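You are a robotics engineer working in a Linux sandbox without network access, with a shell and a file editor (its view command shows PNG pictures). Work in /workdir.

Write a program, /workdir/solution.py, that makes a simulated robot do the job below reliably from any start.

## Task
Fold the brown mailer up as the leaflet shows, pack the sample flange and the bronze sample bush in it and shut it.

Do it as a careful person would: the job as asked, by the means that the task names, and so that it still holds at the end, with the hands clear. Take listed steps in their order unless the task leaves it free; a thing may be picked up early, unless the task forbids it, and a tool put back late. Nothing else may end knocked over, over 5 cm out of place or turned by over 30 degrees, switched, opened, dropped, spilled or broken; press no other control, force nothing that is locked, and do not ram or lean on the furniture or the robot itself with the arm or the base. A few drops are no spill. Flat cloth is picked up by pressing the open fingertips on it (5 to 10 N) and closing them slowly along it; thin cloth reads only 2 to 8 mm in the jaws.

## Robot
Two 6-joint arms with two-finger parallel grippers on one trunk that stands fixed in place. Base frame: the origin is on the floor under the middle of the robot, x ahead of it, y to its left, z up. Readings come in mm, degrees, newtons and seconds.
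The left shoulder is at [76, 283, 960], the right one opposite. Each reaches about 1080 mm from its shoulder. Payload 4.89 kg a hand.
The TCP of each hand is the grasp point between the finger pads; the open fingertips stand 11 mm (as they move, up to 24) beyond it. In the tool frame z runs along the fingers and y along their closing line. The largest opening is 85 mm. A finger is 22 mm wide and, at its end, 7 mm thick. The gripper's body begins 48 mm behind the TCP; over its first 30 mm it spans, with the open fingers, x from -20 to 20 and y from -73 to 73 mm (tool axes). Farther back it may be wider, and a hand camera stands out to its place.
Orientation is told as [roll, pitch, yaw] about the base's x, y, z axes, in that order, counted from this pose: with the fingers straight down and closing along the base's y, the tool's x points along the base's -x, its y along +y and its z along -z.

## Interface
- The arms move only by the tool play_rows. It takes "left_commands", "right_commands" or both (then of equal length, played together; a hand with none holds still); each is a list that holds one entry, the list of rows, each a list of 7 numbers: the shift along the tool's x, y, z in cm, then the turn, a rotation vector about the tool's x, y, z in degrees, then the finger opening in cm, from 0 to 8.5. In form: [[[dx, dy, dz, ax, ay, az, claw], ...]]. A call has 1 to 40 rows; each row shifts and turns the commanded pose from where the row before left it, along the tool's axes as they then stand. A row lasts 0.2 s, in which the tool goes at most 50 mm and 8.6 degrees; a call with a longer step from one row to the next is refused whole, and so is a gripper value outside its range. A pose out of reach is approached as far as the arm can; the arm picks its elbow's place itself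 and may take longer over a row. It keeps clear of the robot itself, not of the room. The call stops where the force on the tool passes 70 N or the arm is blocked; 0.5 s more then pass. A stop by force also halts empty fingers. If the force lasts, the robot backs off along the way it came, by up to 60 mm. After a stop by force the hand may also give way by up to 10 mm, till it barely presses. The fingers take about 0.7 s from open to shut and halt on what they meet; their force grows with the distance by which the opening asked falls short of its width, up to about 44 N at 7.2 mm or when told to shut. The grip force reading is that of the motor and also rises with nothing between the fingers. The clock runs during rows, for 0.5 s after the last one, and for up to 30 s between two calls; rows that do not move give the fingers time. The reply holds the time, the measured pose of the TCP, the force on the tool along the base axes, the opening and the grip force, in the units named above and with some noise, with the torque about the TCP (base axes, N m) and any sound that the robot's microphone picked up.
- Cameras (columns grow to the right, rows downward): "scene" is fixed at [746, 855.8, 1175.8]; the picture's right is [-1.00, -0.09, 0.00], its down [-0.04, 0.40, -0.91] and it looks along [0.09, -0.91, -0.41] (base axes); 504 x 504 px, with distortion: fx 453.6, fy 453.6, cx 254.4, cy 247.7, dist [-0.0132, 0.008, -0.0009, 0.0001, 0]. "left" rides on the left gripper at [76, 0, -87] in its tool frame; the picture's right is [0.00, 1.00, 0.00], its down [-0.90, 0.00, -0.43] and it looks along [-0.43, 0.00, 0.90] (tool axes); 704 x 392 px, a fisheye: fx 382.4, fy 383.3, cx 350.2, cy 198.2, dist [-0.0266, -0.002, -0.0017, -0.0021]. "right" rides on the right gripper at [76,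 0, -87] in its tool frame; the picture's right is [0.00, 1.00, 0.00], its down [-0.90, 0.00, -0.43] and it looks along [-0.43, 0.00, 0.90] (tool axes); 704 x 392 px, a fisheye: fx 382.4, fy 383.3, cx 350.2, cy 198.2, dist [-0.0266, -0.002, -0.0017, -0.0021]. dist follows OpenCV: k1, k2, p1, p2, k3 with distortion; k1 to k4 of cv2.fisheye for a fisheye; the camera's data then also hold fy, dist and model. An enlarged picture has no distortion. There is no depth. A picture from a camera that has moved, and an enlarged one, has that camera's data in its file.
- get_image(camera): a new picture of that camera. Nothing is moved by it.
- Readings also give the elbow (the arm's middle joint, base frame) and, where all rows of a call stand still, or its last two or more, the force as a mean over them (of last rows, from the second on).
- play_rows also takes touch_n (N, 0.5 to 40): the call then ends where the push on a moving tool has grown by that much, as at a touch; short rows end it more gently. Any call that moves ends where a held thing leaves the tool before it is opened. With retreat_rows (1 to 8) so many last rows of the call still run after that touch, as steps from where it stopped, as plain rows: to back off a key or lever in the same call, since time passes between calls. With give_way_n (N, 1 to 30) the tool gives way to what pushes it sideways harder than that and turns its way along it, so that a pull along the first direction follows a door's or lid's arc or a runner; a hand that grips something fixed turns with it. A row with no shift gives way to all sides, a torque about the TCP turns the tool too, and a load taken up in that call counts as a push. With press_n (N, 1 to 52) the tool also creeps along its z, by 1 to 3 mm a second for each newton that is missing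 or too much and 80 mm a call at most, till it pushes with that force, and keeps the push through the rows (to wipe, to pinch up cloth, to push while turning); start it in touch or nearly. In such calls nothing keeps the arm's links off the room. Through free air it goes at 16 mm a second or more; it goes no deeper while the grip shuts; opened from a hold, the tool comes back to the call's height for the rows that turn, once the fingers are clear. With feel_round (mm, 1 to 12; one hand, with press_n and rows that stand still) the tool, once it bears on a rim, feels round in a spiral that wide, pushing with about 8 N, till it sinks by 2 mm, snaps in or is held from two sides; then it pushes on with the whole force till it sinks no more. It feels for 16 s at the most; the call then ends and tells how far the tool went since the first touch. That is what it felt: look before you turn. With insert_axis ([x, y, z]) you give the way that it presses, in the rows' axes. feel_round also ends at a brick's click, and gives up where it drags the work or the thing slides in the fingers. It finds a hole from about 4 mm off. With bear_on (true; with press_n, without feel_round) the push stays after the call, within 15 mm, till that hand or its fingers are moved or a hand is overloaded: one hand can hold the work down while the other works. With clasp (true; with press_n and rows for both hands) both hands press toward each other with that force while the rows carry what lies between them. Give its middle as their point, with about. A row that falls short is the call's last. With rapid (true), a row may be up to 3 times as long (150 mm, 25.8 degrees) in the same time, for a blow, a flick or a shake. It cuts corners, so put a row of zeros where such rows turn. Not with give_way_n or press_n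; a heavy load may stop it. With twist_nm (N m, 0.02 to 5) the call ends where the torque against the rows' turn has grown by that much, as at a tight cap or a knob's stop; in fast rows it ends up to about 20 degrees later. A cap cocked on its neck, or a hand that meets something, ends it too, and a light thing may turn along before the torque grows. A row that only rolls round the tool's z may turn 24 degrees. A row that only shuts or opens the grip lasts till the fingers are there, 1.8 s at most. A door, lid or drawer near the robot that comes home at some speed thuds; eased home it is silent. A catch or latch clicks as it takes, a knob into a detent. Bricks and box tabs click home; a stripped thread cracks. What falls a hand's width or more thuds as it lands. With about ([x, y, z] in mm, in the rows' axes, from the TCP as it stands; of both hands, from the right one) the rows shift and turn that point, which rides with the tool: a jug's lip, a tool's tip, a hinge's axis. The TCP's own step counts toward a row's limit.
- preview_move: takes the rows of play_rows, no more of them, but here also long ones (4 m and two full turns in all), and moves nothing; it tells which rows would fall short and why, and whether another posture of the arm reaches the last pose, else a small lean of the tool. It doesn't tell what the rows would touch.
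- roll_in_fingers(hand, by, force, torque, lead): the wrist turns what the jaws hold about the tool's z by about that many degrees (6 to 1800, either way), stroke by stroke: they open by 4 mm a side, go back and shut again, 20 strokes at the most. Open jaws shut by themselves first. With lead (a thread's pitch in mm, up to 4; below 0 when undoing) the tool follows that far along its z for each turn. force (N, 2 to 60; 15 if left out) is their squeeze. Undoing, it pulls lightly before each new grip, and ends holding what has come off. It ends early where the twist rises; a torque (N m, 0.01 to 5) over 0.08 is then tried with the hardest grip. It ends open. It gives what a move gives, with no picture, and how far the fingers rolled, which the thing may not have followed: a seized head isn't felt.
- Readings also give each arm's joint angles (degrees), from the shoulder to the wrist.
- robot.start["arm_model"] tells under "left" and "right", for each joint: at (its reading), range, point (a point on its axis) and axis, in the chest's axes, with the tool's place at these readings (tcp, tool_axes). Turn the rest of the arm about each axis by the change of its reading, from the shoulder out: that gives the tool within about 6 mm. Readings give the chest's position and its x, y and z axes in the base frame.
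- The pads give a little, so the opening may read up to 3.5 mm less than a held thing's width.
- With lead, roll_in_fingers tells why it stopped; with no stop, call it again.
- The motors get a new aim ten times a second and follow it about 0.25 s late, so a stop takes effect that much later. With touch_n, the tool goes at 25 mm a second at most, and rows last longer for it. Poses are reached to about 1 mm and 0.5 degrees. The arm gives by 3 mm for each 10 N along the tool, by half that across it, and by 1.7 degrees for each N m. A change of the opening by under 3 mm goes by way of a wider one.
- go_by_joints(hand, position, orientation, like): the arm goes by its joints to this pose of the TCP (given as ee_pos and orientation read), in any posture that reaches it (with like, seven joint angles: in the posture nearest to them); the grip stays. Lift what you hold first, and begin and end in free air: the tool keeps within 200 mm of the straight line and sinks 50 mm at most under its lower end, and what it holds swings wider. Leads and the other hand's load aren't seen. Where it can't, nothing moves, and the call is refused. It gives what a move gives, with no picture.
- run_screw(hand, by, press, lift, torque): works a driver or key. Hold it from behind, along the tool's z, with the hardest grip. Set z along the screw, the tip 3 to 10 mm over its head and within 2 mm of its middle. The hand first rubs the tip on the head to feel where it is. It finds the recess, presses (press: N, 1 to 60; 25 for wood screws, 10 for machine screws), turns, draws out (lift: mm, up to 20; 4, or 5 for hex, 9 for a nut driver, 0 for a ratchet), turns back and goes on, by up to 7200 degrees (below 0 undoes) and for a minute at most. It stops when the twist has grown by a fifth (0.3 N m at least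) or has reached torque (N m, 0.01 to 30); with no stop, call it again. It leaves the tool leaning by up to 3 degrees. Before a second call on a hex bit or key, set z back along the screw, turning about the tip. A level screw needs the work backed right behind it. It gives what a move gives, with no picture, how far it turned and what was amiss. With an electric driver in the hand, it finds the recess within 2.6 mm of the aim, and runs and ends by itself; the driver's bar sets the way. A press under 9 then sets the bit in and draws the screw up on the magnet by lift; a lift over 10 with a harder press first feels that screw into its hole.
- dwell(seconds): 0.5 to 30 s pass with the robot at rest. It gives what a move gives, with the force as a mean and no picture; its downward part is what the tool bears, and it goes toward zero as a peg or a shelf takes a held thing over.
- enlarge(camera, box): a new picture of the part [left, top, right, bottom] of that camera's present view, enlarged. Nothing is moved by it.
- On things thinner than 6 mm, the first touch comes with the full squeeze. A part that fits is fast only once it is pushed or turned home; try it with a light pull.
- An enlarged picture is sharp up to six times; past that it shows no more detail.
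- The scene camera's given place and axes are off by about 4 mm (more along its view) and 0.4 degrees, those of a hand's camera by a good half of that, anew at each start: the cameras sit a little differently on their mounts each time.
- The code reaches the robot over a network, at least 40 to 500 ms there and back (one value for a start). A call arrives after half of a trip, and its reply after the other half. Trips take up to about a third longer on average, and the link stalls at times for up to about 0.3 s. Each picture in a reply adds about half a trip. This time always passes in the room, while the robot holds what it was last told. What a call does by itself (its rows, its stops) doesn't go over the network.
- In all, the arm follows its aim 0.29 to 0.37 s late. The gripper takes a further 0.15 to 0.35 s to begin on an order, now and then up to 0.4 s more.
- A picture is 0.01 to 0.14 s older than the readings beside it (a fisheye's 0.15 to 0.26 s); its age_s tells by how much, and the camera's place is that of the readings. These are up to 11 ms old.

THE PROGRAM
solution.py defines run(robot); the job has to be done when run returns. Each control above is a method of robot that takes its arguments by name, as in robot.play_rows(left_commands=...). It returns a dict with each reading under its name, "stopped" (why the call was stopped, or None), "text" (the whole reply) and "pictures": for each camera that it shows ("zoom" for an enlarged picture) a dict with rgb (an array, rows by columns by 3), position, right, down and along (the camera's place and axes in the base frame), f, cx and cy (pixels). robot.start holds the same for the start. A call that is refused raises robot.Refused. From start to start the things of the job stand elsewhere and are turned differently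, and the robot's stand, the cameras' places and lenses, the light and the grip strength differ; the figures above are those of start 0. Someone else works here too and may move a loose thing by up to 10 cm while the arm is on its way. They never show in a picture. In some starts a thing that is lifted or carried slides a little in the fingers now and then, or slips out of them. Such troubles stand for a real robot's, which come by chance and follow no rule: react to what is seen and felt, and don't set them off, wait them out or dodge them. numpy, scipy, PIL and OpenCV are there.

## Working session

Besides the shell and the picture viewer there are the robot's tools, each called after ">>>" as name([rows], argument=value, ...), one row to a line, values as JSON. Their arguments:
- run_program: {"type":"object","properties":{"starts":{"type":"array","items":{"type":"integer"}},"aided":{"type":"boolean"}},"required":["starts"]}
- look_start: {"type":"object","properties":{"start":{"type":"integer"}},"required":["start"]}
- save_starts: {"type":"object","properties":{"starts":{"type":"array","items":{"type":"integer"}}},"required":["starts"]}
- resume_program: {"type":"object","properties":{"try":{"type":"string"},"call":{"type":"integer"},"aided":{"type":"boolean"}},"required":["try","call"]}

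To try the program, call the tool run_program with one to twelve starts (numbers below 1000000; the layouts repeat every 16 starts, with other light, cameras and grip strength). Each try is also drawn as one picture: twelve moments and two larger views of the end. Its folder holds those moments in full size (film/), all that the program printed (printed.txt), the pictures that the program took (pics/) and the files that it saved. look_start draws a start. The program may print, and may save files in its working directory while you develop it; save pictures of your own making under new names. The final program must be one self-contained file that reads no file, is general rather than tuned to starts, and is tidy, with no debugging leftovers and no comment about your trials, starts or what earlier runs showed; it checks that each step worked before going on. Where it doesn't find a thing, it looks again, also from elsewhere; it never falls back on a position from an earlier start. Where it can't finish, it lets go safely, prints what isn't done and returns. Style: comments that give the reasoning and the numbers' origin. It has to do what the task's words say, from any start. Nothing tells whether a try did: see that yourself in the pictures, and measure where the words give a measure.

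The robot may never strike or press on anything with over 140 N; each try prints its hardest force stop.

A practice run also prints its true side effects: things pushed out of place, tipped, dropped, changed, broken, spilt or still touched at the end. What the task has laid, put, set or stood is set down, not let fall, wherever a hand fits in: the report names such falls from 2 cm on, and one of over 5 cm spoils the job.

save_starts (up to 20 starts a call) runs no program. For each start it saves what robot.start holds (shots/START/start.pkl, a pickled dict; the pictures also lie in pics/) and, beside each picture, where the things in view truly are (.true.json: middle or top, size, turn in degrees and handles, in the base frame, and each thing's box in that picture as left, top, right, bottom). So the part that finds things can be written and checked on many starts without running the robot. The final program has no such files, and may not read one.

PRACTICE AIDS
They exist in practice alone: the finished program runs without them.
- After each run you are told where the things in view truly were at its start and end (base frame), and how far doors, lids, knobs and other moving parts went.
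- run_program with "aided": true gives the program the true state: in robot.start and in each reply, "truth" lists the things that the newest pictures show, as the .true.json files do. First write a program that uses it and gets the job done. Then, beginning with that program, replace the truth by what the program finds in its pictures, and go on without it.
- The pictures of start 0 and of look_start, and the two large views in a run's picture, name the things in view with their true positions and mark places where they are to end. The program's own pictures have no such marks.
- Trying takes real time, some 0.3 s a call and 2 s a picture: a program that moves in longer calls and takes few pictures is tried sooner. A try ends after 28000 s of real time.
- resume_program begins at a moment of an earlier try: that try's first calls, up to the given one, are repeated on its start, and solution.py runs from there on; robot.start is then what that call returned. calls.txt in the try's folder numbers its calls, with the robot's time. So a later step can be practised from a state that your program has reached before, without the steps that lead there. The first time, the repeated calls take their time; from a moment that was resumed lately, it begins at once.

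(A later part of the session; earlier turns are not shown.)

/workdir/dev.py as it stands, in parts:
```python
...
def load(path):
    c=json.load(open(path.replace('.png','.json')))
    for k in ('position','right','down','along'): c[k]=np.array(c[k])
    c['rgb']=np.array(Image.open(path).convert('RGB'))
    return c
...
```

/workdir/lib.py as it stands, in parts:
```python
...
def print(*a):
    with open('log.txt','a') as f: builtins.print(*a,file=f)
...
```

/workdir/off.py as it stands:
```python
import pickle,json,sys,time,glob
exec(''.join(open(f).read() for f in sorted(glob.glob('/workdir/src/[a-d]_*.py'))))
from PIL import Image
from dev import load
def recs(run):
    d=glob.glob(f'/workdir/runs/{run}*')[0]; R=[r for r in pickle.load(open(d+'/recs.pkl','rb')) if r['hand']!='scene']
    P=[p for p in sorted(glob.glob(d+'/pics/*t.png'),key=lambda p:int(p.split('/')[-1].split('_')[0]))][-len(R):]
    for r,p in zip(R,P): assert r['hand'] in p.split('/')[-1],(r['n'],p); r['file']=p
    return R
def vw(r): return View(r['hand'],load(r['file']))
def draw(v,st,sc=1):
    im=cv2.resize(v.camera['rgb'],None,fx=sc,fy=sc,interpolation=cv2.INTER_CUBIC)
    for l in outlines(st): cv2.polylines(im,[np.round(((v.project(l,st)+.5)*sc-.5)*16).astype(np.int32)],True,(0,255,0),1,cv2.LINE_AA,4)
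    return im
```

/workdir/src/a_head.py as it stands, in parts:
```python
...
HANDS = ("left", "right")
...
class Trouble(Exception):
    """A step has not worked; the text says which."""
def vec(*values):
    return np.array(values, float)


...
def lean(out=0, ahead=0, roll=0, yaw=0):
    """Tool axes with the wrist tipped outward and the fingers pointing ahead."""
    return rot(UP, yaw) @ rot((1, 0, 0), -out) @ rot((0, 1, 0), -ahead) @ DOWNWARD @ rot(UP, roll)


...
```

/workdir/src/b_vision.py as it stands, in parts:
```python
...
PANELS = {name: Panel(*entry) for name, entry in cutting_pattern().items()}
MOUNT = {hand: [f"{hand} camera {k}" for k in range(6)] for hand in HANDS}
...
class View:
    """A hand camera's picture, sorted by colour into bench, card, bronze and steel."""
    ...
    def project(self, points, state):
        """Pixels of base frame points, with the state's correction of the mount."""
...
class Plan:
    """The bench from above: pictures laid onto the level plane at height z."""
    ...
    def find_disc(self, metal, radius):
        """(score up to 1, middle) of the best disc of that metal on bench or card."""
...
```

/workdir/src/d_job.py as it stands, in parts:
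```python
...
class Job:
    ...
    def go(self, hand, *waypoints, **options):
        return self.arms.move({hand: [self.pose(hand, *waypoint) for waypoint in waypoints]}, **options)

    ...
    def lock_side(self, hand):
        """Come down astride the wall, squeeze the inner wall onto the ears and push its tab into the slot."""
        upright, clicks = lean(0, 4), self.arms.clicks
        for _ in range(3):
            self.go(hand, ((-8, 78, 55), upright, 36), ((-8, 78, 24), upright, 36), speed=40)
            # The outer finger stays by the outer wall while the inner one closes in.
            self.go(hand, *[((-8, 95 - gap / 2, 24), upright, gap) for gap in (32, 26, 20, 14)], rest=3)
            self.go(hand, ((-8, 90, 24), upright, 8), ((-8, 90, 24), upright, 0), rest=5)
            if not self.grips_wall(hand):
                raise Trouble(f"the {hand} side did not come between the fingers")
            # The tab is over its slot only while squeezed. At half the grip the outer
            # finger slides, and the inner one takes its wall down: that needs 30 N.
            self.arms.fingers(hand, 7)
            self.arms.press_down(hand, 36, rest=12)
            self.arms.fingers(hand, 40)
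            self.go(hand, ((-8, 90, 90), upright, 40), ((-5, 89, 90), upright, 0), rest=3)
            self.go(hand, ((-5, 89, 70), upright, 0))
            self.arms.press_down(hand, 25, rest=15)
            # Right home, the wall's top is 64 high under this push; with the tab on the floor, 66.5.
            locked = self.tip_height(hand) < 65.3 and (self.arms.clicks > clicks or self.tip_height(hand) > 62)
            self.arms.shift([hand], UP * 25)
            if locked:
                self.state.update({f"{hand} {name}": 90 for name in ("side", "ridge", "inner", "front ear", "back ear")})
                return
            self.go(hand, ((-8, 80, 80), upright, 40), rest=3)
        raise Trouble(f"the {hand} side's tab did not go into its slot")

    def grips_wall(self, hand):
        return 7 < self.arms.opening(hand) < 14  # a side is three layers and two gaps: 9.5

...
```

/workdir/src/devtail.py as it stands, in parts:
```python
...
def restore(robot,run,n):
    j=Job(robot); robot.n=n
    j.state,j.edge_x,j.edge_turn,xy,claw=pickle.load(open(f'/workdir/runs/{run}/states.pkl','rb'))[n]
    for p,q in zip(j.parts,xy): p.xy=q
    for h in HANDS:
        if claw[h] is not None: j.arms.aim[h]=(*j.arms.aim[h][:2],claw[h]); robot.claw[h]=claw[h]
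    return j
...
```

>>> run_program(starts=[5,8,1], aided=true)

```text
start 5: the program ran to its end; ended at 609 s after 263 calls; force stops 0; side effects: none; picture: runs/029_start5/film.png
truly, at the start (base frame, mm): brown mailer middle [826.0, 95.0, 741.0], turned 135.0 degrees; sample flange middle [800.0, -218.0, 748.0], turned -106.0 degrees; brown mailer inside top [823.0, 92.0, 743.0], turned 135.0 degrees; bronze sample bush middle [869.0, 371.0, 748.0], turned -82.0 degrees; brown mailer right inner wall middle [692.0, 231.0, 741.0], turned to -0.0 degrees (shut 90.0, open 0.0); brown mailer tuck flap middle [655.0, -73.0, 741.0], turned to -0.0 degrees (shut 90.0, open 0.0); brown mailer right wall top middle [715.0, 208.0, 741.0], turned to -0.0 degrees (shut 90.0, open 0.0); brown mailer right outer wall middle [739.0, 183.0, 741.0], turned to -0.0 degrees (shut 90.0, open 0.0); brown mailer right front ear middle [804.0, 232.0, 741.0], turned to -0.0 degrees (shut 90.0, open 0.0); brown mailer lid middle [710.0, -19.0, 741.0], turned to -0.0 degrees (shut 90.0, open 0.0); brown mailer right lid wing middle [637.0, 55.0, 741.0], turned to 0.0 degrees (shut 90.0, open 0.0); brown mailer right back ear middle [689.0, 119.0, 741.0], turned to 0.0 degrees (shut 90.0, open 0.0); brown mailer left lid wing middle [783.0, -93.0, 741.0], turned to 0.0 degrees (shut 90.0, open 0.0); brown mailer back wall middle [767.0, 37.0, 741.0], turned to -0.0 degrees (shut 90.0, open 0.0); brown mailer front wall middle [884.0, 152.0, 741.0], turned to 0.0 degrees (shut 90.0, open 0.0)
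truly, at the end (base frame, mm): brown mailer middle [697.0, 21.0, 741.0], turned -89.0 degrees; sample flange middle [694.0, -12.0, 751.0], turned -113.0 degrees; brown mailer inside top [701.0, 21.0, 743.0], turned -89.0 degrees; bronze sample bush middle [869.0, 371.0, 748.0], turned -82.0 degrees; brown mailer tuck flap middle [743.0, 21.0, 929.0], turned to 0.6 degrees (shut 90.0, open 0.0); brown mailer left lid wing middle [744.0, 125.0, 852.0], turned to 0.9 degrees (shut 90.0, open 0.0); brown mailer right lid wing middle [747.0, -83.0, 852.0], turned to 0.1 degrees (shut 90.0, open 0.0); brown mailer lid middle [746.0, 21.0, 852.0], turned to 1.1 degrees (shut 90.0, open 0.0); brown mailer left wall top middle [696.0, 111.0, 802.0], turned to 91.8 degrees (shut 90.0, open 0.0); brown mailer right wall top middle [698.0, -70.0, 802.0], turned to 94.5 degrees (shut 90.0, open 0.0); brown mailer left outer wall middle [696.0, 114.0, 772.0], turned to 89.5 degrees (shut 90.0, open 0.0); brown mailer left inner wall middle [696.0, 107.0, 773.0], turned to 87.5 degrees (shut 90.0, open 0.0); brown mailer right outer wall middle [698.0, -73.0, 772.0], turned to 89.6 degrees (shut 90.0, open 0.0); brown mailer right inner wall middle [698.0, -66.0, 772.0], turned to 84.9 degrees (shut 90.0, open 0.0); brown mailer front wall middle [645.0, 20.0, 772.0], turned to 88.7 degrees (shut 90.0, open 0.0)
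truly, parts that move: brown mailer right inner wall turns from 90 (shut) to 0 (open) degrees: -0 at the start, -0 to 108.9 on the way, 84.9 at the end; brown mailer tuck flap turns from 90 (shut) to 0 (open) degrees: -0 at the start, -0 to 1.9 on the way, 0.6 at the end; brown mailer right wall top turns from 90 (shut) to 0 (open) degrees: -0 at the start, -0.2 to 99 on the way, 94.5 at the end; brown mailer right outer wall turns from 90 (shut) to 0 (open) degrees: -0 at the start, -0.1 to 90.4 on the way, 89.6 at the end; brown mailer right front ear turns from 90 (shut) to 0 (open) degrees: -0 at the start, -42.1 to 157.9 on the way, 89.4 at the end; brown mailer lid turns from 90 (shut) to 0 (open) degrees: -0 at the start, -5.6 to 9 on the way, 1.1 at the end; brown mailer right lid wing turns from 90 (shut) to 0 (open) degrees: 0 at the start, 0 to 1 on the way, 0.1 at the end; brown mailer right back ear turns from 90 (shut) to 0 (open) degrees: 0 at the start, -27.9 to 159.1 on the way, 89.5 at the end
Stopped: the flange could not be gripped. Not done: packing the parts, shutting the lid.

start 8: the program ran to its end; ended at 325 s after 130 calls; force stops 0; side effects: pk box right side is still touched; pk box right inner is still touched; picture: runs/029_start8/film.png
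truly, at the start (base frame, mm): brown mailer middle [743.0, 71.0, 741.0], turned -80.0 degrees; sample flange middle [789.0, -343.0, 748.0], turned -136.0 degrees; brown mailer inside top [747.0, 72.0, 743.0], turned -80.0 degrees; bronze sample bush middle [839.0, 340.0, 748.0], turned 48.0 degrees; brown mailer left inner wall middle [711.0, 260.0, 741.0], turned to -0.0 degrees (shut 90.0, open 0.0); brown mailer left front ear middle [645.0, 169.0, 741.0], turned to -0.0 degrees (shut 90.0, open 0.0); brown mailer left wall top middle [716.0, 227.0, 741.0], turned to -0.0 degrees (shut 90.0, open 0.0); brown mailer left outer wall middle [722.0, 194.0, 741.0], turned to -0.0 degrees (shut 90.0, open 0.0); brown mailer right inner wall middle [775.0, -117.0, 741.0], turned to -0.0 degrees (shut 90.0, open 0.0); brown mailer right front ear middle [682.0, -53.0, 741.0], turned to -0.0 degrees (shut 90.0, open 0.0); brown mailer right wall top middle [769.0, -84.0, 741.0], turned to -0.0 degrees (shut 90.0, open 0.0); brown mailer left back ear middle [803.0, 196.0, 741.0], turned to 0.0 degrees (shut 90.0, open 0.0); brown mailer front wall middle [662.0, 58.0, 741.0], turned to 0.0 degrees (shut 90.0, open 0.0); brown mailer right outer wall middle [764.0, -51.0, 741.0], turned to -0.0 degrees (shut 90.0, open 0.0); brown mailer left lid wing middle [886.0, 201.0, 741.0], turned to 0.0 degrees (shut 90.0, open 0.0); brown mailer back wall middle [824.0, 85.0, 741.0], turned to -0.0 degrees (shut 90.0, open 0.0)
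truly, at the end (base frame, mm): brown mailer middle [569.0, -57.0, 861.0], turned -59.0 degrees; sample flange middle [789.0, -343.0, 748.0], turned -136.0 degrees; brown mailer inside top [572.0, -56.0, 859.0], turned -59.0 degrees; bronze sample bush middle [839.0, 340.0, 748.0], turned 48.0 degrees; brown mailer right wall top middle [641.0, -83.0, 947.0], turned to 62.6 degrees (shut 90.0, open 0.0); brown mailer right front ear middle [599.0, -99.0, 946.0], turned to 88.7 degrees (shut 90.0, open 0.0); brown mailer right outer wall middle [625.0, -104.0, 930.0], turned to 83.1 degrees (shut 90.0, open 0.0); brown mailer right inner wall middle [623.0, -72.0, 925.0], turned to 65.2 degrees (shut 90.0, open 0.0); brown mailer right back ear middle [644.0, -102.0, 907.0], turned to 88.8 degrees (shut 90.0, open 0.0); brown mailer tuck flap middle [702.0, 72.0, 922.0], turned to 1.1 degrees (shut 90.0, open 0.0); brown mailer right lid wing middle [708.0, -56.0, 941.0], turned to 1.4 degrees (shut 90.0, open 0.0); brown mailer front wall middle [544.0, -33.0, 910.0], turned to 88.1 degrees (shut 90.0, open 0.0); brown mailer lid middle [664.0, 18.0, 883.0], turned to 0.8 degrees (shut 90.0, open 0.0); brown mailer back wall middle [623.0, -38.0, 842.0], turned to 88.8 degrees (shut 90.0, open 0.0); brown mailer left lid wing middle [619.0, 92.0, 825.0], turned to 0.7 degrees (shut 90.0, open 0.0); brown mailer left wall top middle [560.0, 50.0, 842.0], turned to 86.4 degrees (shut 90.0, open 0.0)
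truly, parts that move: brown mailer left inner wall turns from 90 (shut) to 0 (open) degrees: -0 at the start, -0 to 110.3 on the way, 92.9 at the end; brown mailer left front ear turns from 90 (shut) to 0 (open) degrees: -0 at the start, -28.2 to 161.7 on the way, 89.4 at the end; brown mailer left wall top turns from 90 (shut) to 0 (open) degrees: -0 at the start, -0.2 to 88.8 on the way, 86.4 at the end; brown mailer left outer wall turns from 90 (shut) to 0 (open) degrees: -0 at the start, -0 to 90.5 on the way, 89.5 at the end; brown mailer right inner wall turns from 90 (shut) to 0 (open) degrees: -0 at the start, -0 to 83.1 on the way, 65.2 at the end; brown mailer right front ear turns from 90 (shut) to 0 (open) degrees: -0 at the start, -28.2 to 161.7 on the way, 88.7 at the end; brown mailer right wall top turns from 90 (shut) to 0 (open) degrees: -0 at the start, -0.1 to 99.1 on the way, 62.6 at the end; brown mailer left back ear turns from 90 (shut) to 0 (open) degrees: 0 at the start, -19 to 153.9 on the way, 89.4 at the end
Stopped: the right side did not come between the fingers. Not done: locking the sides, packing the parts, shutting the lid.

start 1: the program ran to its end; ended at 605 s after 255 calls; force stops 0; side effects: none; picture: runs/029_start1/film.png
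truly, at the start (base frame, mm): brown mailer middle [750.0, 114.0, 741.0], turned -102.0 degrees; sample flange middle [683.0, -199.0, 748.0], turned -5.0 degrees; brown mailer inside top [754.0, 113.0, 743.0], turned -102.0 degrees; bronze sample bush middle [1001.0, 375.0, 748.0], turned -41.0 degrees; brown mailer right inner wall middle [709.0, -73.0, 741.0], turned to -0.0 degrees (shut 90.0, open 0.0); brown mailer right wall top middle [716.0, -41.0, 741.0], turned to -0.0 degrees (shut 90.0, open 0.0); brown mailer right front ear middle [647.0, 21.0, 741.0], turned to -0.0 degrees (shut 90.0, open 0.0); brown mailer left front ear middle [695.0, 241.0, 741.0], turned to -0.0 degrees (shut 90.0, open 0.0); brown mailer right outer wall middle [723.0, -7.0, 741.0], turned to -0.0 degrees (shut 90.0, open 0.0); brown mailer left inner wall middle [790.0, 300.0, 741.0], turned to -0.0 degrees (shut 90.0, open 0.0); brown mailer left wall top middle [783.0, 268.0, 741.0], turned to -0.0 degrees (shut 90.0, open 0.0); brown mailer right back ear middle [804.0, -13.0, 741.0], turned to 0.0 degrees (shut 90.0, open 0.0); brown mailer left outer wall middle [776.0, 235.0, 741.0], turned to -0.0 degrees (shut 90.0, open 0.0); brown mailer front wall middle [670.0, 131.0, 741.0], turned to 0.0 degrees (shut 90.0, open 0.0); brown mailer right lid wing middle [886.0, -23.0, 741.0], turned to 0.0 degrees (shut 90.0, open 0.0)
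truly, at the end (base frame, mm): brown mailer left wall top middle [688.0, 108.0, 802.0], turned to 90.5 degrees (shut 90.0, open 0.0); brown mailer left outer wall middle [688.0, 111.0, 772.0], turned to 89.5 degrees (shut 90.0, open 0.0); brown mailer left lid wing middle [689.0, 99.0, 779.0], turned to 92.3 degrees (shut 90.0, open 0.0); brown mailer left inner wall middle [688.0, 104.0, 773.0], turned to 88.8 degrees (shut 90.0, open 0.0); brown mailer right wall top middle [692.0, -72.0, 802.0], turned to 92.0 degrees (shut 90.0, open 0.0); brown mailer lid middle [690.0, 18.0, 802.0], turned to 89.9 degrees (shut 90.0, open 0.0); brown mailer right outer wall middle [692.0, -76.0, 772.0], turned to 89.6 degrees (shut 90.0, open 0.0); brown mailer right lid wing middle [692.0, -64.0, 779.0], turned to 89.7 degrees (shut 90.0, open 0.0); brown mailer right inner wall middle [691.0, -69.0, 773.0], turned to 87.3 degrees (shut 90.0, open 0.0); brown mailer back wall middle [740.0, 19.0, 772.0], turned to 91.3 degrees (shut 90.0, open 0.0); brown mailer tuck flap middle [641.0, 17.0, 773.0], turned to 89.7 degrees (shut 90.0, open 0.0); brown mailer front wall middle [638.0, 17.0, 772.0], turned to 89.1 degrees (shut 90.0, open 0.0); leaflet middle [1136.0, -22.0, 873.0], turned -103.0 degrees
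truly, parts that move: brown mailer right inner wall turns from 90 (shut) to 0 (open) degrees: -0 at the start, -0 to 109 on the way, 87.3 at the end; brown mailer right wall top turns from 90 (shut) to 0 (open) degrees: -0 at the start, -0.1 to 98.8 on the way, 92 at the end; brown mailer right front ear turns from 90 (shut) to 0 (open) degrees: -0 at the start, -41.8 to 153.7 on the way, 89.4 at the end; brown mailer left front ear turns from 90 (shut) to 0 (open) degrees: -0 at the start, -41.8 to 159.8 on the way, 89.4 at the end; brown mailer right outer wall turns from 90 (shut) to 0 (open) degrees: -0 at the start, -0.1 to 90.4 on the way, 89.6 at the end; brown mailer left inner wall turns from 90 (shut) to 0 (open) degrees: -0 at the start, -0 to 109.6 on the way, 88.8 at the end; brown mailer left wall top turns from 90 (shut) to 0 (open) degrees: -0 at the start, -0.2 to 97.3 on the way, 90.5 at the end; brown mailer right back ear turns from 90 (shut) to 0 (open) degrees: 0 at the start, -27.9 to 160.7 on the way, 89.5 at the end
The mailer is folded, packed and shut.
```

```bash
cd /workdir; for i in 3 2 1; do ./L $i | tail -4 | cut -c1-200; done
```

```text
 241 fit n=149 684.9,16.5,0.2 lid=88 F=89 ERR 0.9,-0.5,0.2,-0.3,0.2
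243 press_home:1075 t578 x=690 flange=692,-17,751,0 bush=720,50,751,0 
 250 fit n=205 690.2,17.0,1.2 lid=89 F=89 ERR 0.2,-1.0,0.2,-0.9,0.3
The mailer is folded, packed and shut.
 disc steel 0.16 1056,509 362.5,520.7
 disc steel 0.87 694,-14 0.4,-2.4
 disc steel 0.60 691,-12 -3.4,-0.2
Stopped: the flange could not be gripped. Not done: packing the parts, shutting the lid.
128 let_go:1122 t321 y=-9 ri=70 rr=81 rs=88 
129 let_go:1123 t323 x=625 y=-25 tilt=21 rr=72 
130 let_go:1124 t325 x=569 y=-57 turn=31 tilt=59 rr=63 rs=83 ri=65 
Stopped: the right side did not come between the fingers. Not done: locking the sides, packing the parts, shutting the lid.
```

```bash
cd /workdir; sed 's/  */ /g' runs/029_start8/log.txt | awk '/lock_side|curl_side|tip|meas|let_go/' | cut -c1-170 | tail -62
```

```text
 tip 3.0
 meas F=86 c0.056 85.9
 meas F=86 c0.049 86.1
 meas lfe=93 c0.079 93.2
 meas lbe=90 c0.067 88.6
79 curl_side:928 t194 L F0.8,1.3,-0.3 li=5 lr=5 ls=89 
80 curl_side:929 t197 L F-0.1,0.0,3.3 li=12 lr=65 lbe=91 
81 curl_side:931 t198 li=1 lr=30 
82 curl_side:933 t201 ls=47 
83 curl_side:934 t205 L F1.5,1.8,1.3 lr=77 li=10 ls=90 
84 lock_side:941 t207 L F0.1,-1.3,2.2 li=60 lr=87 
85 lock_side:943 t209 L F2.4,-4.6,-2.2 li=96 lr=75 lfe=89 lbe=89 
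86 lock_side:944 t212 L F0.2,-2.5,-0.4 o9.3 lr=70 li=110 
87 lock_side:949 t214 L F0.3,-3.0,-0.5 o9.3 
88 lock_side:950 t217 L e1,-1,-21 F-6.0,1.6,35.1 o9.7 li=98 lr=82 heard: click
90 lock_side:952 t223 L e-3,-1,-17 
92 lock_side:954 t228 L e1,-1,-7 F-6.6,1.0,25.3 lr=89 li=91 
 tip 63.4
93 lock_side:957 t229 L e-1,0,-10 
 meas F=87 c0.055 88.2
 meas rfe=94 c0.088 93.0
 meas rbe=91 c0.048 89.8
117 curl_side:928 t295 ri=4 rr=5 rs=89 
118 curl_side:929 t297 R F0.0,-1.3,1.9 li=93 ri=11 rr=73 
119 curl_side:931 t299 ri=1 rr=34 
120 curl_side:933 t301 rs=47 
121 curl_side:934 t306 R F0.7,-1.3,2.1 rr=80 ri=9 rs=90 
122 lock_side:941 t308 R F0.1,1.2,2.5 ri=45 rr=99 
123 lock_side:943 t310 R F0.4,2.5,1.9 o20.8 ri=73 rr=91 rfe=89 
124 lock_side:944 t312 R F-0.4,4.5,1.9 o20.0 y=-1 ri=77 rr=88 
125 let_go:1122 t315 lr=86 ri=80 rr=86 
127 let_go:1124 t319 ri=83 rr=84 
128 let_go:1122 t321 y=-9 ri=70 rr=81 rs=88 
129 let_go:1123 t323 x=625 y=-25 tilt=21 rr=72 
130 let_go:1124 t325 x=569 y=-57 turn=31 tilt=59 rr=63 rs=83 ri=65 
```

```bash
cd /workdir; sed 's/  */ /g' runs/029_start5/log.txt | awk '/pick|pack|move_part|disc/' | cut -c1-170 | head -40; echo; sed 's/  */ /g' runs/029_start1/log.txt | awk '/pick|pack|move_part|disc|lower_lid|fold_tuck/' | cut -c1-170
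```

```text
4 pick:651 t7 R e1,-4,-2 
 disc steel 0.98 802,-220 2.0,-1.5
8 pick:662 t14 R o24.8 
9 move_part:676 t15 R o24.8 flange=798,-219,760,0 
10 move_part:676 t17 R o24.8 flange=831,-329,760,0 
11 move_part:676 t18 R o24.8 flange=830,-330,757,0 
12 move_part:681 t20 R e1,-1,5 o24.8 flange=830,-331,749,0 row 6 (right hand): the force on the tool changed b
 disc steel 0.95 832,-331 1.7,0.1
197 pick:659 t501 flange=903,-269,749,0 
 disc steel 0.98 905,-268 0.9,-0.3
 disc steel 0.96 905,-268 1.0,-0.3
208 pick:662 t520 R o24.9 
209 move_part:676 t522 R F0.7,-0.8,-1.1 o24.9 flange=904,-268,759,0 
210 move_part:676 t525 R o24.9 flange=693,-170,758,1 
211 move_part:676 t527 R o24.9 flange=691,-169,825,1 
212 move_part:676 t529 R o24.9 flange=693,-11,825,0 
213 move_part:676 t531 R F0.2,-0.8,-1.8 o24.9 flange=695,-11,758,0 
214 move_part:681 t533 R e1,0,6 o24.9 flange=694,-12,752,0 row 6 (right hand): the force on the tool changed b
 disc steel 0.45 685,-15 -8.9,-2.7
 disc steel 0.15 591,228 -102.7,239.6
 disc steel 0.89 694,-14 0.4,-2.4
 disc steel 0.61 690,-11 -3.5,0.6
 disc steel 0.16 1055,504 361.4,516.3
 disc steel 0.90 694,-14 0.4,-2.4
 disc steel 0.63 690,-12 -4.3,-0.4
 disc steel 0.17 1054,502 359.9,514.1
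232 pick:654 t563 L F-1.8,-0.1,0.1 
 disc steel 0.91 695,-14 0.6,-2.2
 disc steel 0.64 691,-11 -2.9,0.6
 disc steel 0.15 1146,690 452.4,701.9
 disc steel 0.90 694,-14 0.1,-2.3
 disc steel 0.57 689,-12 -4.7,-0.3
 disc steel 0.17 1067,521 373.0,533.2
 disc steel 0.89 695,-14 0.5,-2.4
 disc steel 0.58 690,-11 -4.3,1.0
 disc steel 0.15 1050,497 356.4,509.0
247 pick:654 t586 R F-0.3,-1.3,0.8 
 disc steel 0.91 695,-14 0.5,-2.3
 disc steel 0.58 690,-12 -4.1,-0.3
 disc steel 0.16 1056,504 362.0,515.5

 disc steel 0.98 685,-199 1.9,-0.3
8 pick:662 t12 R o26.9 
9 move_part:676 t13 R F0.3,0.7,-1.4 o26.9 flange=683,-199,761,0 
10 move_part:676 t15 R F-0.2,0.2,-1.5 o26.9 flange=712,-324,762,1 
11 move_part:676 t16 R o26.9 flange=711,-324,757,0 
12 move_part:681 t18 R e0,-1,5 o26.9 flange=711,-325,749,0 row 6 (right hand): the force on the tool changed b
 disc steel 0.97 714,-325 3.4,-0.3
163 pick:662 t388 R o27.0 
164 move_part:676 t389 R o27.0 flange=711,-325,761,1 
165 move_part:676 t392 R o27.0 flange=692,-168,760,1 
166 move_part:676 t393 R o27.0 flange=692,-169,825,0 
167 move_part:676 t396 R F-0.5,-0.7,-1.4 o27.0 flange=692,-11,824,0 
168 move_part:676 t397 R o27.0 flange=693,-11,759,0 
169 move_part:681 t399 R e1,0,5 o27.0 flange=694,-12,752,0 row 6 (right hand): the force on the tool changed b
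 disc steel 0.68 692,-15 -2.3,-2.6
 disc bronze 0.71 1004,375 2.9,-0.2
180 pick:662 t418 L o37.3 
181 move_part:676 t420 L F-0.5,-0.2,-1.6 o37.3 bush=1002,376,761,0 
182 move_part:676 t424 L o37.3 bush=687,210,758,0 
183 move_part:676 t426 L F0.2,-0.7,-1.7 o37.3 bush=685,212,827,0 
184 move_part:676 t428 L o37.3 bush=692,47,824,1 
185 move_part:676 t430 L o37.3 bush=692,49,758,0 
186 move_part:681 t432 L e-1,1,6 F0.3,-1.2,-1.0 o37.3 bush=691,49,752,0 row 6 (left hand): the force on the tool changed by
 disc bronze 0.75 694,49 3.5,0.3
220 fold_tuck:1034 t510 L o2.8 tk=6 B=88 lid=4 
221 fold_tuck:1036 t514 L o2.8 x=700 flange=696,-14,752,0 tk=77 ri=87 
222 fold_tuck:1038 t518 tk=39 lid=2 
223 lower_lid:1062 t520 y=19 tk=43 
224 lower_lid:1063 t524 L F-2.0,0.5,4.0 x=702 bush=695,47,751,0 tk=85 B=91 lid=34 rr=92 
225 lower_lid:1065 t528 L F-2.9,-0.6,2.0 tk=110 lid=64 
226 lower_lid:1068 t532 L F-0.7,1.0,4.3 lid=88 tk=91 F=84 
234 lower_lid:1063 t552 x=684 y=17 flange=686,-17,751,0 bush=715,48,751,0 F=89 
236 lower_lid:1068 t560 L F0.4,0.9,3.3 
```

```bash
cd /workdir; for r in 027_start9 029_start5 029_start1; do echo $r; sed 's/  */ /g' runs/$r/log.txt | awk '/lock_side|curl_side|tip/' | grep -v '^[0-9]* [a-z_:0-9]* t[0-9]* [LR] e[-0-9,]* $' | sed 's/_side:[0-9]* t[0-9]*//' | cut -c1-100 | paste -sd'|' ; done; sed 's/  */ /g' runs/029_start1/log.txt | tail -12; cat runs/029_start8/calls.txt | sed -n 119,126p | cut -c1-150
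```

```text
027_start9
 tip 2.9|99 curl L F-1.0,1.2,-1.3 li=5 lr=5 ls=88 |100 curl L F1.1,-0.6,3.4 li=12 lr=70 ls=90 |101 curl li=1 lr=33 |102 curl ls=47 |103 curl L F-0.4,1.5,1.3 lr=80 li=9 ls=90 |104 lock L F0.0,0.1,2.5 li=50 lr=96 lbe=91 |105 lock L F-1.5,-7.0,2.5 o16.5 lr=78 li=92 lfe=89 |106 lock L F-1.1,-5.3,2.5 o9.2 lr=71 li=110 |107 lock L F2.8,-1.1,1.0 o9.2 |108 lock L e3,-1,-21 F-1.4,2.8,26.8 o9.2 li=97 lr=84 heard: click|112 lock L e1,0,-7 F-5.4,0.1,24.7 lr=94 li=85 | tip 63.1|137 curl ri=5 rr=6 rs=87 |138 curl R F0.1,0.9,2.5 ri=11 rr=69 rs=90 |139 curl ri=1 rr=33 |140 curl rs=47 |141 curl R F0.5,-1.7,2.3 rr=78 ri=9 rs=90 |142 lock R F-0.3,0.6,1.5 ri=46 rr=99 |143 lock R F1.3,3.5,2.6 o18.4 rr=84 ri=83 rfe=89 rbe=89 |144 lock R F1.0,0.7,4.7 o9.4 rr=69 ri=111 |145 lock R o9.4 |146 lock R e2,0,-10 F-4.3,-1.7,29.7 o9.4 ri=95 rr=86 heard: click|150 lock R e0,1,-7 F-5.1,-0.1,26.6 rr=94 ri=85 | tip 63.2
029_start5
 tip 2.8|135 curl li=5 lr=6 ls=88 |136 curl L F1.0,-0.8,3.4 li=12 lr=68 ls=90 |137 curl li=1 lr=32 |138 curl ls=47 |139 curl L F-0.1,1.2,1.5 lr=80 li=9 ls=90 |140 lock L F-0.8,-0.9,1.8 li=48 lr=98 |141 lock L F1.1,-5.8,-0.9 lr=75 li=97 lfe=89 lbe=89 |142 lock L F0.7,-2.2,1.0 o9.1 lr=70 li=110 |143 lock L F0.8,-2.8,1.6 o9.1 |144 lock L e2,0,-11 F-3.0,0.3,29.0 o9.1 li=95 lr=85 heard: click|148 lock L e0,-1,-7 F-6.7,1.0,24.5 lr=94 li=85 | tip 63.2|173 curl x=633 ri=3 rr=4 rs=90 |174 curl R F0.5,-0.6,2.6 ri=12 rr=69 |175 curl ri=1 rr=32 |176 curl rs=47 |177 curl R F1.6,-1.7,1.7 rr=80 ri=9 rs=90 |178 lock R F-0.3,1.1,2.2 ri=46 rr=99 |179 lock R F-0.9,5.8,1.4 o19.0 y=0 ri=81 rr=85 rbe=89 |180 lock R F0.7,1.9,2.6 o9.2 y=2 ri=109 rr=71 li=87 |181 lock R F-1.0,1.0,3.5 o9.5 |182 lock R e1,0,-21 F-6.3,-1.1,35.9 o9.5 ri=94 rr=87 heard: click|186 lock R e0,1,-7 F-4.5,-1.2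,25.8 rr=94 ri=85 | tip 63.3
029_start1
 tip 3.0|99 curl L F-0.1,1.5,0.4 li=5 lr=5 ls=88 |100 curl L F2.6,-0.4,3.0 li=12 lr=69 ls=90 |101 curl li=1 lr=32 |102 curl ls=47 |103 curl L F1.3,1.6,2.2 lr=78 li=9 ls=90 |104 lock L F0.2,0.1,1.8 li=46 lr=97 |105 lock L F3.2,-4.3,1.3 o19.4 lr=85 li=81 lfe=89 lbe=89 |106 lock L F0.6,0.7,3.7 o9.1 lr=70 li=110 |107 lock L F-0.1,0.6,2.4 o9.1 |108 lock L e1,1,-21 F-7.4,6.1,37.3 o9.5 li=94 lr=87 heard: click|112 lock L e0,-1,-7 F-3.9,-1.0,23.4 lr=94 li=85 | tip 63.3|137 curl x=633 ri=5 rr=6 rs=87 |138 curl R F-0.2,-1.4,2.3 ri=12 rr=70 rs=90 |139 curl ri=1 rr=33 |140 curl rs=46 |141 curl R F0.3,-0.1,2.0 rr=76 ri=9 rs=90 |142 lock R F-0.4,0.9,1.6 ri=46 rr=99 |143 lock R F-1.0,5.2,1.0 o20.3 ri=76 rr=89 rbe=90 |144 lock R F-0.3,1.1,5.5 o9.8 rr=71 ri=109 |145 lock R F-0.3,1.5,-0.8 o9.8 |146 lock R e1,0,-21 F-6.9,-0.9,36.7 o9.8 ri=95 rr=86 heard: click|150 lock R e1,1,-7 F-6.0,0.0,25.3 rr=94 ri=85 | tip 63.0
221 fold_tuck:1036 t514 L o2.8 x=700 flange=696,-14,752,0 tk=77 ri=87 
222 fold_tuck:1038 t518 tk=39 lid=2 
223 lower_lid:1062 t520 y=19 tk=43 
224 lower_lid:1063 t524 L F-2.0,0.5,4.0 x=702 bush=695,47,751,0 tk=85 B=91 lid=34 rr=92 
225 lower_lid:1065 t528 L F-2.9,-0.6,2.0 tk=110 lid=64 
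226 lower_lid:1068 t532 L F-0.7,1.0,4.3 lid=88 tk=91 F=84 
 231 fit n=175 701.3,19.0,0.7 lid=75 F=85 ERR 0.3,0.0,-0.3,-13.3,0.9
234 lower_lid:1063 t552 x=684 y=17 flange=686,-17,751,0 bush=715,48,751,0 F=89 
236 lower_lid:1068 t560 L F0.4,0.9,3.3 
 241 fit n=149 684.9,16.5,0.2 lid=88 F=89 ERR 0.9,-0.5,0.2,-0.3,0.2
243 press_home:1075 t578 x=690 flange=692,-17,751,0 bush=720,50,751,0 
 250 fit n=205 690.2,17.0,1.2 lid=89 F=89 ERR 0.2,-1.0,0.2,-0.9,0.3
119 299.0 s play_rows
120 301.1 s play_rows
121 305.7 s play_rows
122 307.6 s play_rows
123 309.8 s play_rows
124 311.9 s play_rows
125 315.1 s play_rows
126 317.1 s play_rows
```

```bash
cd /workdir; cat > t.py <<'E'
from off import *
R=[r for r in recs('029_start1') if r['tag'] in('lid_is_down','pack')]+[r for r in recs('029_start5') if r['tag'] in('pack',)]
ims=[]
for r in R:
    v=vw(r); im=v.camera['rgb'].copy(); ims.append(im); print(r['n'],r['tag'],r['file'])
Image.fromarray(np.vstack([np.hstack(ims[i:i+2]) for i in (0,2,4)])).save('v/a.png')
E
python3 t.py
```

```text
173 pack /workdir/runs/029_start1/pics/210_right.png
190 pack /workdir/runs/029_start1/pics/229_left.png
231 lid_is_down /workdir/runs/029_start1/pics/273_left.png
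241 lid_is_down /workdir/runs/029_start1/pics/284_left.png
250 lid_is_down /workdir/runs/029_start1/pics/294_left.png
218 pack /workdir/runs/029_start5/pics/258_right.png
```

View /workdir/v/a.png

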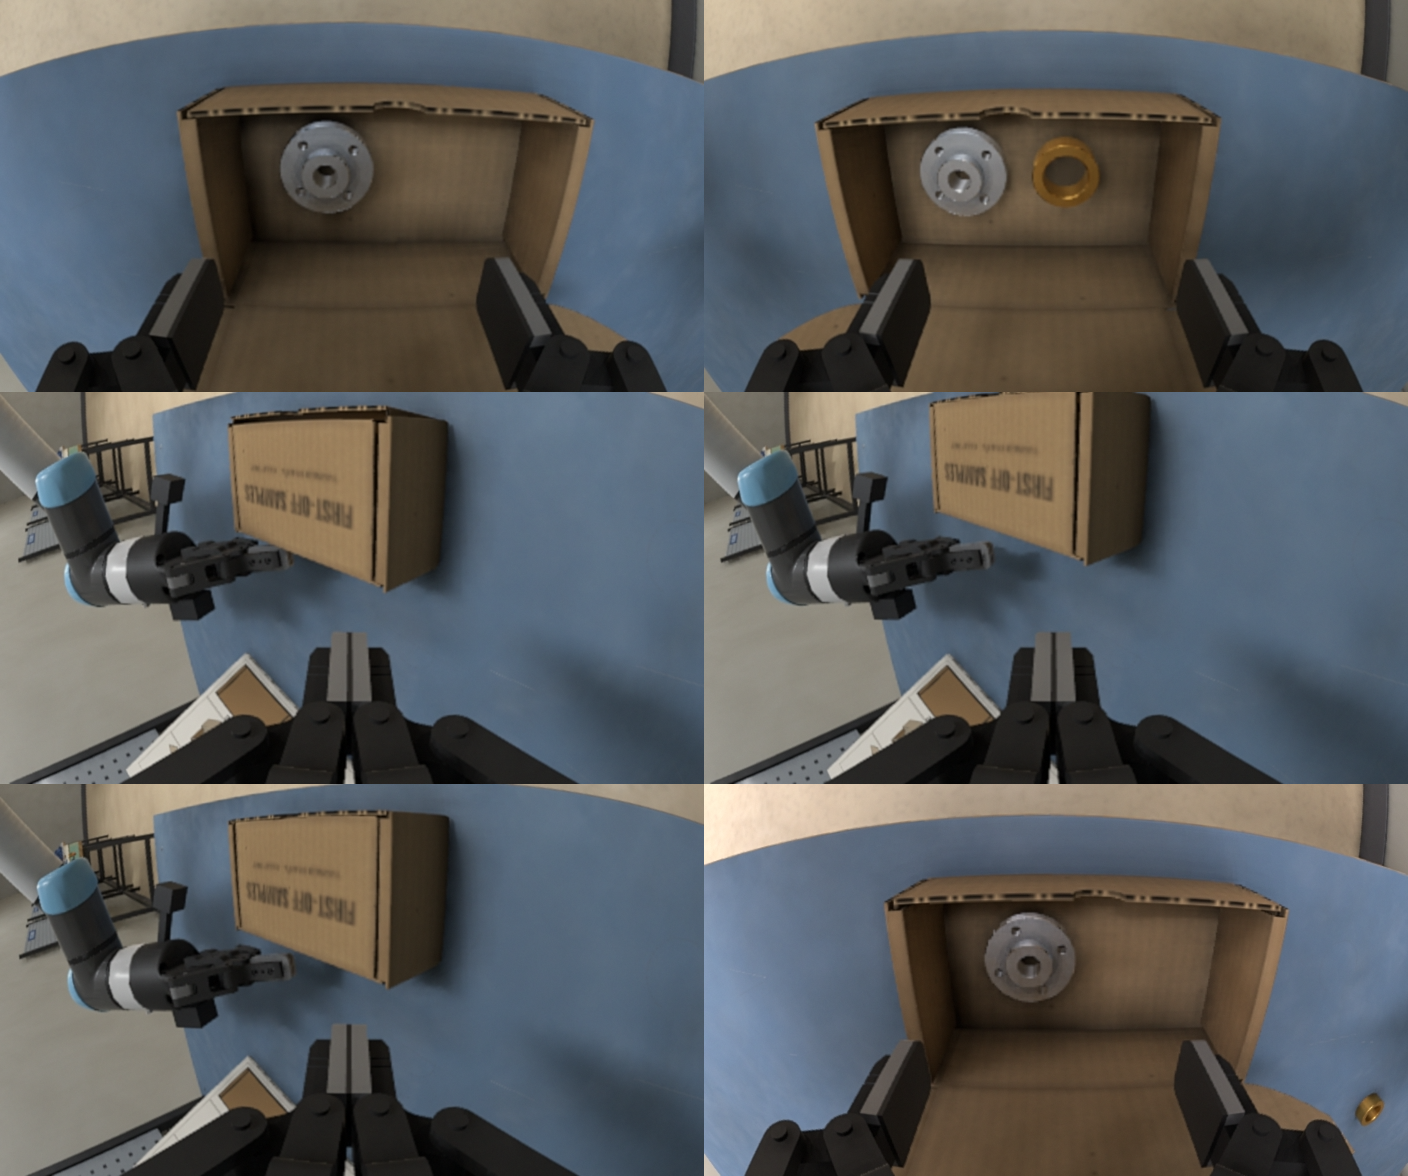

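```bash
cd /workdir; python3 - <<'E'
s=open('src/d_job.py').read()
def rep(a,b):
    global s
    assert s.count(a)==1,a
    s=s.replace(a,b)
rep('''            # The outer finger stays by the outer wall while the inner one closes in.
            self.go(hand, *[((-8, 95 - gap / 2, 24), upright, gap) for gap in (32, 26, 20, 14)], rest=3)
            self.go(hand, ((-8, 90, 24), upright, 8), ((-8, 90, 24), upright, 0), rest=5)
            if not self.grips_wall(hand):
                raise Trouble(f"the {hand} side did not come between the fingers")
''','''            # The outer pad's top stays by the outer wall while the inner finger closes in. The tab
            # would wedge on the floor, so the hand rocks outward meanwhile, lifting the inner wall by 3.
            for gap, out in ((36, -8), (28, -8), (23, -6), (18, -4), (14, -2)):
                self.go(hand, ((-11, 95, 61.5), lean(out, 4), gap, (0, gap / 2, -37.5)), rest=1)
            self.go(hand, ((-8, 90, 24), upright, 8), ((-8, 90, 24), upright, 0), rest=5)
            if not self.grips_wall(hand):
                self.go(hand, ((-8, 78, 24), upright, 36), rest=3)
                continue
''')
open('src/d_job.py','w').write(s)
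E
cat > x.py <<'E'
def dev(robot):
    j=restore(robot,'029_start8',121)
    j.lock_side('right')
E
./B x.py
```

```text
1249 solution.py
```

>>> resume_program(try="029_start8", call=121, aided=true)

```text
start 8: the program ran to its end; ended at 336 s after 14 calls; force stops 0; side effects: pk box left side is still touched; pk box left inner is still touched; picture: runs/030_start8/film.png
truly, at the start (base frame, mm): brown mailer middle [743.0, 71.0, 741.0], turned -80.0 degrees; sample flange middle [789.0, -343.0, 748.0], turned -136.0 degrees; brown mailer inside top [747.0, 72.0, 743.0], turned -80.0 degrees; bronze sample bush middle [839.0, 340.0, 748.0], turned 48.0 degrees; brown mailer left inner wall middle [711.0, 260.0, 741.0], turned to -0.0 degrees (shut 90.0, open 0.0); brown mailer left front ear middle [645.0, 169.0, 741.0], turned to -0.0 degrees (shut 90.0, open 0.0); brown mailer left wall top middle [716.0, 227.0, 741.0], turned to -0.0 degrees (shut 90.0, open 0.0); brown mailer left outer wall middle [722.0, 194.0, 741.0], turned to -0.0 degrees (shut 90.0, open 0.0); brown mailer right inner wall middle [775.0, -117.0, 741.0], turned to -0.0 degrees (shut 90.0, open 0.0); brown mailer right front ear middle [682.0, -53.0, 741.0], turned to -0.0 degrees (shut 90.0, open 0.0); brown mailer right wall top middle [769.0, -84.0, 741.0], turned to -0.0 degrees (shut 90.0, open 0.0); brown mailer left back ear middle [803.0, 196.0, 741.0], turned to 0.0 degrees (shut 90.0, open 0.0); brown mailer front wall middle [662.0, 58.0, 741.0], turned to 0.0 degrees (shut 90.0, open 0.0); brown mailer right outer wall middle [764.0, -51.0, 741.0], turned to -0.0 degrees (shut 90.0, open 0.0); brown mailer left lid wing middle [886.0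, 201.0, 741.0], turned to 0.0 degrees (shut 90.0, open 0.0); brown mailer back wall middle [824.0, 85.0, 741.0], turned to -0.0 degrees (shut 90.0, open 0.0)
truly, at the end (base frame, mm): brown mailer middle [633.0, 1.0, 742.0], turned -90.0 degrees; sample flange middle [789.0, -343.0, 748.0], turned -136.0 degrees; brown mailer inside top [637.0, 1.0, 744.0], turned -90.0 degrees; bronze sample bush middle [839.0, 340.0, 748.0], turned 48.0 degrees; brown mailer left wall top middle [634.0, 91.0, 804.0], turned to 86.7 degrees (shut 90.0, open 0.0); brown mailer left inner wall middle [634.0, 88.0, 774.0], turned to 93.7 degrees (shut 90.0, open 0.0); brown mailer left outer wall middle [634.0, 94.0, 774.0], turned to 89.6 degrees (shut 90.0, open 0.0); brown mailer left front ear middle [604.0, 91.0, 773.0], turned to 89.4 degrees (shut 90.0, open 0.0); brown mailer right wall top middle [633.0, -90.0, 803.0], turned to 94.6 degrees (shut 90.0, open 0.0); brown mailer left back ear middle [663.0, 91.0, 772.0], turned to 89.4 degrees (shut 90.0, open 0.0); brown mailer right lid wing middle [685.0, -104.0, 853.0], turned to 1.4 degrees (shut 90.0, open 0.0); brown mailer right inner wall middle [633.0, -86.0, 773.0], turned to 84.7 degrees (shut 90.0, open 0.0); brown mailer right outer wall middle [633.0, -93.0, 773.0], turned to 89.6 degrees (shut 90.0, open 0.0); brown mailer right front ear middle [603.0, -89.0, 772.0], turned to 89.4 degrees (shut 90.0, open 0.0); brown mailer right back ear middle [662.0, -90.0, 771.0], turned to 89.4 degrees (shut 90.0, open 0.0); brown mailer left lid wing middle [686.0, 104.0, 854.0], turned to 0.7 degrees (shut 90.0, open 0.0)
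truly, parts that move: brown mailer left inner wall turns from 90 (shut) to 0 (open) degrees: -0 at the start, -0 to 110.3 on the way, 93.7 at the end; brown mailer left front ear turns from 90 (shut) to 0 (open) degrees: -0 at the start, -28.2 to 161.7 on the way, 89.4 at the end; brown mailer left wall top turns from 90 (shut) to 0 (open) degrees: -0 at the start, -0.2 to 88.8 on the way, 86.7 at the end; brown mailer left outer wall turns from 90 (shut) to 0 (open) degrees: -0 at the start, -0 to 90.5 on the way, 89.6 at the end; brown mailer right inner wall turns from 90 (shut) to 0 (open) degrees: -0 at the start, -0 to 100 on the way, 84.7 at the end; brown mailer right front ear turns from 90 (shut) to 0 (open) degrees: -0 at the start, -28.2 to 161.7 on the way, 89.4 at the end; brown mailer right wall top turns from 90 (shut) to 0 (open) degrees: -0 at the start, -0.1 to 99.1 on the way, 94.6 at the end; brown mailer left back ear turns from 90 (shut) to 0 (open) degrees: 0 at the start, -19 to 153.9 on the way, 89.4 at the end
```

```bash
cd /workdir; ./L | cut -c1-150; cat t_parts.py
```

```text
/workdir/runs/030_start8
122 lock_side:941 t308 R F0.4,0.4,2.1 x=633 flange=789,-343,748,0 bush=839,340,748,0 lr=88 ri=46 rr=99 rs=90 rfe=92 li=93 ls=90 lfe=89 rbe=90 lbe=89 F
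123 lock_side:945 t309 R F-0.1,2.4,0.7 ri=54 
124 lock_side:945 t311 R F0.2,-0.6,2.3 ri=65 rr=96 rfe=90 
125 lock_side:945 t313 ri=85 rr=81 row 2 (right hand): the held thing left the tool; t
126 lock_side:945 t315 ri=98 rr=73 
127 lock_side:945 t317 rr=80 row 2 (right hand): the held thing left the tool; t
128 lock_side:946 t320 R F0.1,-2.0,-0.2 o9.5 heard: click
129 lock_side:952 t322 R F0.0,-2.6,0.6 o9.5 
130 lock_side:953 t325 R e2,0,-21 F-5.1,-5.5,34.2 o9.5 ri=92 rr=89 
132 lock_side:955 t331 R e-1,2,-19 
134 lock_side:957 t335 R e1,1,-7 F-4.8,0.1,26.1 rr=95 ri=85 
 tip 63.0
135 lock_side:960 t336 R e-1,1,-13 
import pickle,json,sys,time
exec(open('src/a_head.py').read()+open('src/b_vision.py').read())
for i in range(16):
    s=pickle.load(open(f'shots/{i}/start.pkl','rb')); T={}
    for c in ('scene','left','right'):
        for t in json.load(open(f'shots/{i}/pics/000_{c}.true.json'))['things']: T[t['name']]=t
    st={**dict.fromkeys(list(PANELS)+MOUNT['left']+MOUNT['right'],0.),'z':740.}
    o=[]
    for n,m,r,z in (('sample flange','steel',27,4),('bronze sample bush','bronze',19,8.5)):
        for h in HANDS:
            sc,c=Plan([View(h,s['pictures'][h])],st,740+z).find_disc(m,r)
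            o.append(f"{m[0]}{h[0]} {sc:.2f} {np.linalg.norm(c-T[n]['centre'][:2]):4.0f}")
    print(i,' | '.join(o))
```

```bash
cd /workdir; cat > t.py <<'E'
from off import *
def variants(v):
    w=-v.blueness/(3*v.light+10)
    for th in (0.03,0.05,0.07):
        v.steel=~v.bench&(w<th)&(v.light>45); yield th
for run in ('024','027','029_start1','029_start5'):
  for r in recs(run):
    if r['tag']!='pack': continue
    v=vw(r); o=[]
    for th in variants(v):
        s,xy=Plan([v],r['state'],r['state']['z']+4).find_disc('steel',27); o.append(f"{s:.2f} {np.linalg.norm(xy-r['truth']['flange'][:2]):.0f}")
    print(run,r['n'],o)
good={};bad={}
for i in range(16):
    s=pickle.load(open(f'shots/{i}/start.pkl','rb')); T={}
    for c in ('scene','left','right'):
        for t in json.load(open(f'shots/{i}/pics/000_{c}.true.json'))['things']: T[t['name']]=t
    st={**dict.fromkeys(list(PANELS)+MOUNT['left']+MOUNT['right'],0.),'z':740.}
    for h in HANDS:
        v=View(h,s['pictures'][h])
        for th in variants(v):
            sc,c=Plan([v],st,744).find_disc('steel',27)
            (good if np.linalg.norm(c-T['sample flange']['centre'][:2])<15 else bad).setdefault(th,[]).append(round(float(sc),2))
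        sc,c=Plan([v],st,748.5).find_disc('bronze',19)
        (good if np.linalg.norm(c-T['bronze sample bush']['centre'][:2])<15 else bad).setdefault('b',[]).append(round(float(sc),2))
for k in good: print(k,sorted(good[k]),'|',sorted(bad[k])[-5:])
E
python3 t.py
```

```text
027 173 ['0.62 2', '0.66 1', '0.69 2']
027 190 ['0.81 2', '0.84 2', '0.86 2']
029_start1 173 ['0.68 4', '0.83 2', '0.89 4']
029_start1 190 ['0.93 2', '0.96 3', '0.97 3']
029_start5 218 ['0.45 9', '0.71 3', '0.81 1']
0.03 [0.27, 0.34, 0.38, 0.48, 0.9, 0.91, 0.98, 0.99, 0.99, 0.99, 0.99, 0.99, 0.99, 0.99, 0.99, 0.99, 0.99, 0.99, 1.0, 1.0, 1.0, 1.0, 1.0, 1.0, 1.0, 1.0] | [0.25, 0.33, 0.35, 0.36, 0.72]
b [0.22, 0.22, 0.37, 0.47, 0.49, 0.5, 0.52, 0.52, 0.52, 0.53, 0.54, 0.54, 0.63, 0.64, 0.65, 0.65, 0.66, 0.66, 0.68, 0.69, 0.7, 0.71, 0.72, 0.73, 0.74] | [0.08, 0.15, 0.25, 0.29, 0.38]
0.05 [0.27, 0.38, 0.48, 0.9, 0.92, 0.98, 0.99, 0.99, 0.99, 0.99, 0.99, 0.99, 0.99, 0.99, 0.99, 0.99, 0.99, 1.0, 1.0, 1.0, 1.0, 1.0, 1.0, 1.0, 1.0] | [0.36, 0.36, 0.38, 0.43, 0.72]
0.07 [0.27, 0.38, 0.48, 0.9, 0.92, 0.98, 0.99, 0.99, 0.99, 0.99, 0.99, 0.99, 0.99, 0.99, 0.99, 0.99, 0.99, 1.0, 1.0, 1.0, 1.0, 1.0, 1.0, 1.0, 1.0] | [0.4, 0.43, 0.44, 0.49, 0.72]
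```

```bash
cd /workdir; cat > t.py <<'E'
from off import *
ims=[]
for i in range(16):
    s=pickle.load(open(f'shots/{i}/start.pkl','rb')); T={}
    for c in ('scene','left','right'):
        for t in json.load(open(f'shots/{i}/pics/000_{c}.true.json'))['things']: T[t['name']]=t
    st={**dict.fromkeys(list(PANELS)+MOUNT['left']+MOUNT['right'],0.),'z':740.}
    for h in HANDS:
        v=View(h,s['pictures'][h]); w=-v.blueness/(3*v.light+10); v.steel=~v.bench&(w<.06)&(v.light>45)
        for n,m,r,z,lim in (('sample flange','steel',27,4,.37),('bronze sample bush','bronze',19,8.5,.12)):
            sc,c=Plan([v],st,740+z).find_disc(m,r); e=np.linalg.norm(c-T[n]['centre'][:2])
            if (e>15 and sc>lim) or (e<15 and sc<.5):
                p=v.project(vec(*c,740+z),st); im=cv2.resize(cv2.getRectSubPix(v.camera['rgb'],(110,110),(float(p[0]),float(p[1]))),None,fx=1.6,fy=1.6)
                cv2.putText(im,f'{i}{h[0]} {m[0]} {sc:.2f} e{e:.0f}',(2,14),0,.45,(255,0,0),1); cv2.putText(im,f'{c.round()}',(2,30),0,.45,(255,0,0),1); ims.append(im)
while len(ims)%8: ims.append(ims[0]*0)
Image.fromarray(np.vstack([np.hstack(ims[i:i+8]) for i in range(0,len(ims),8)])).save('v/a.png')
E
python3 t.py
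```

```text
(no output)
```

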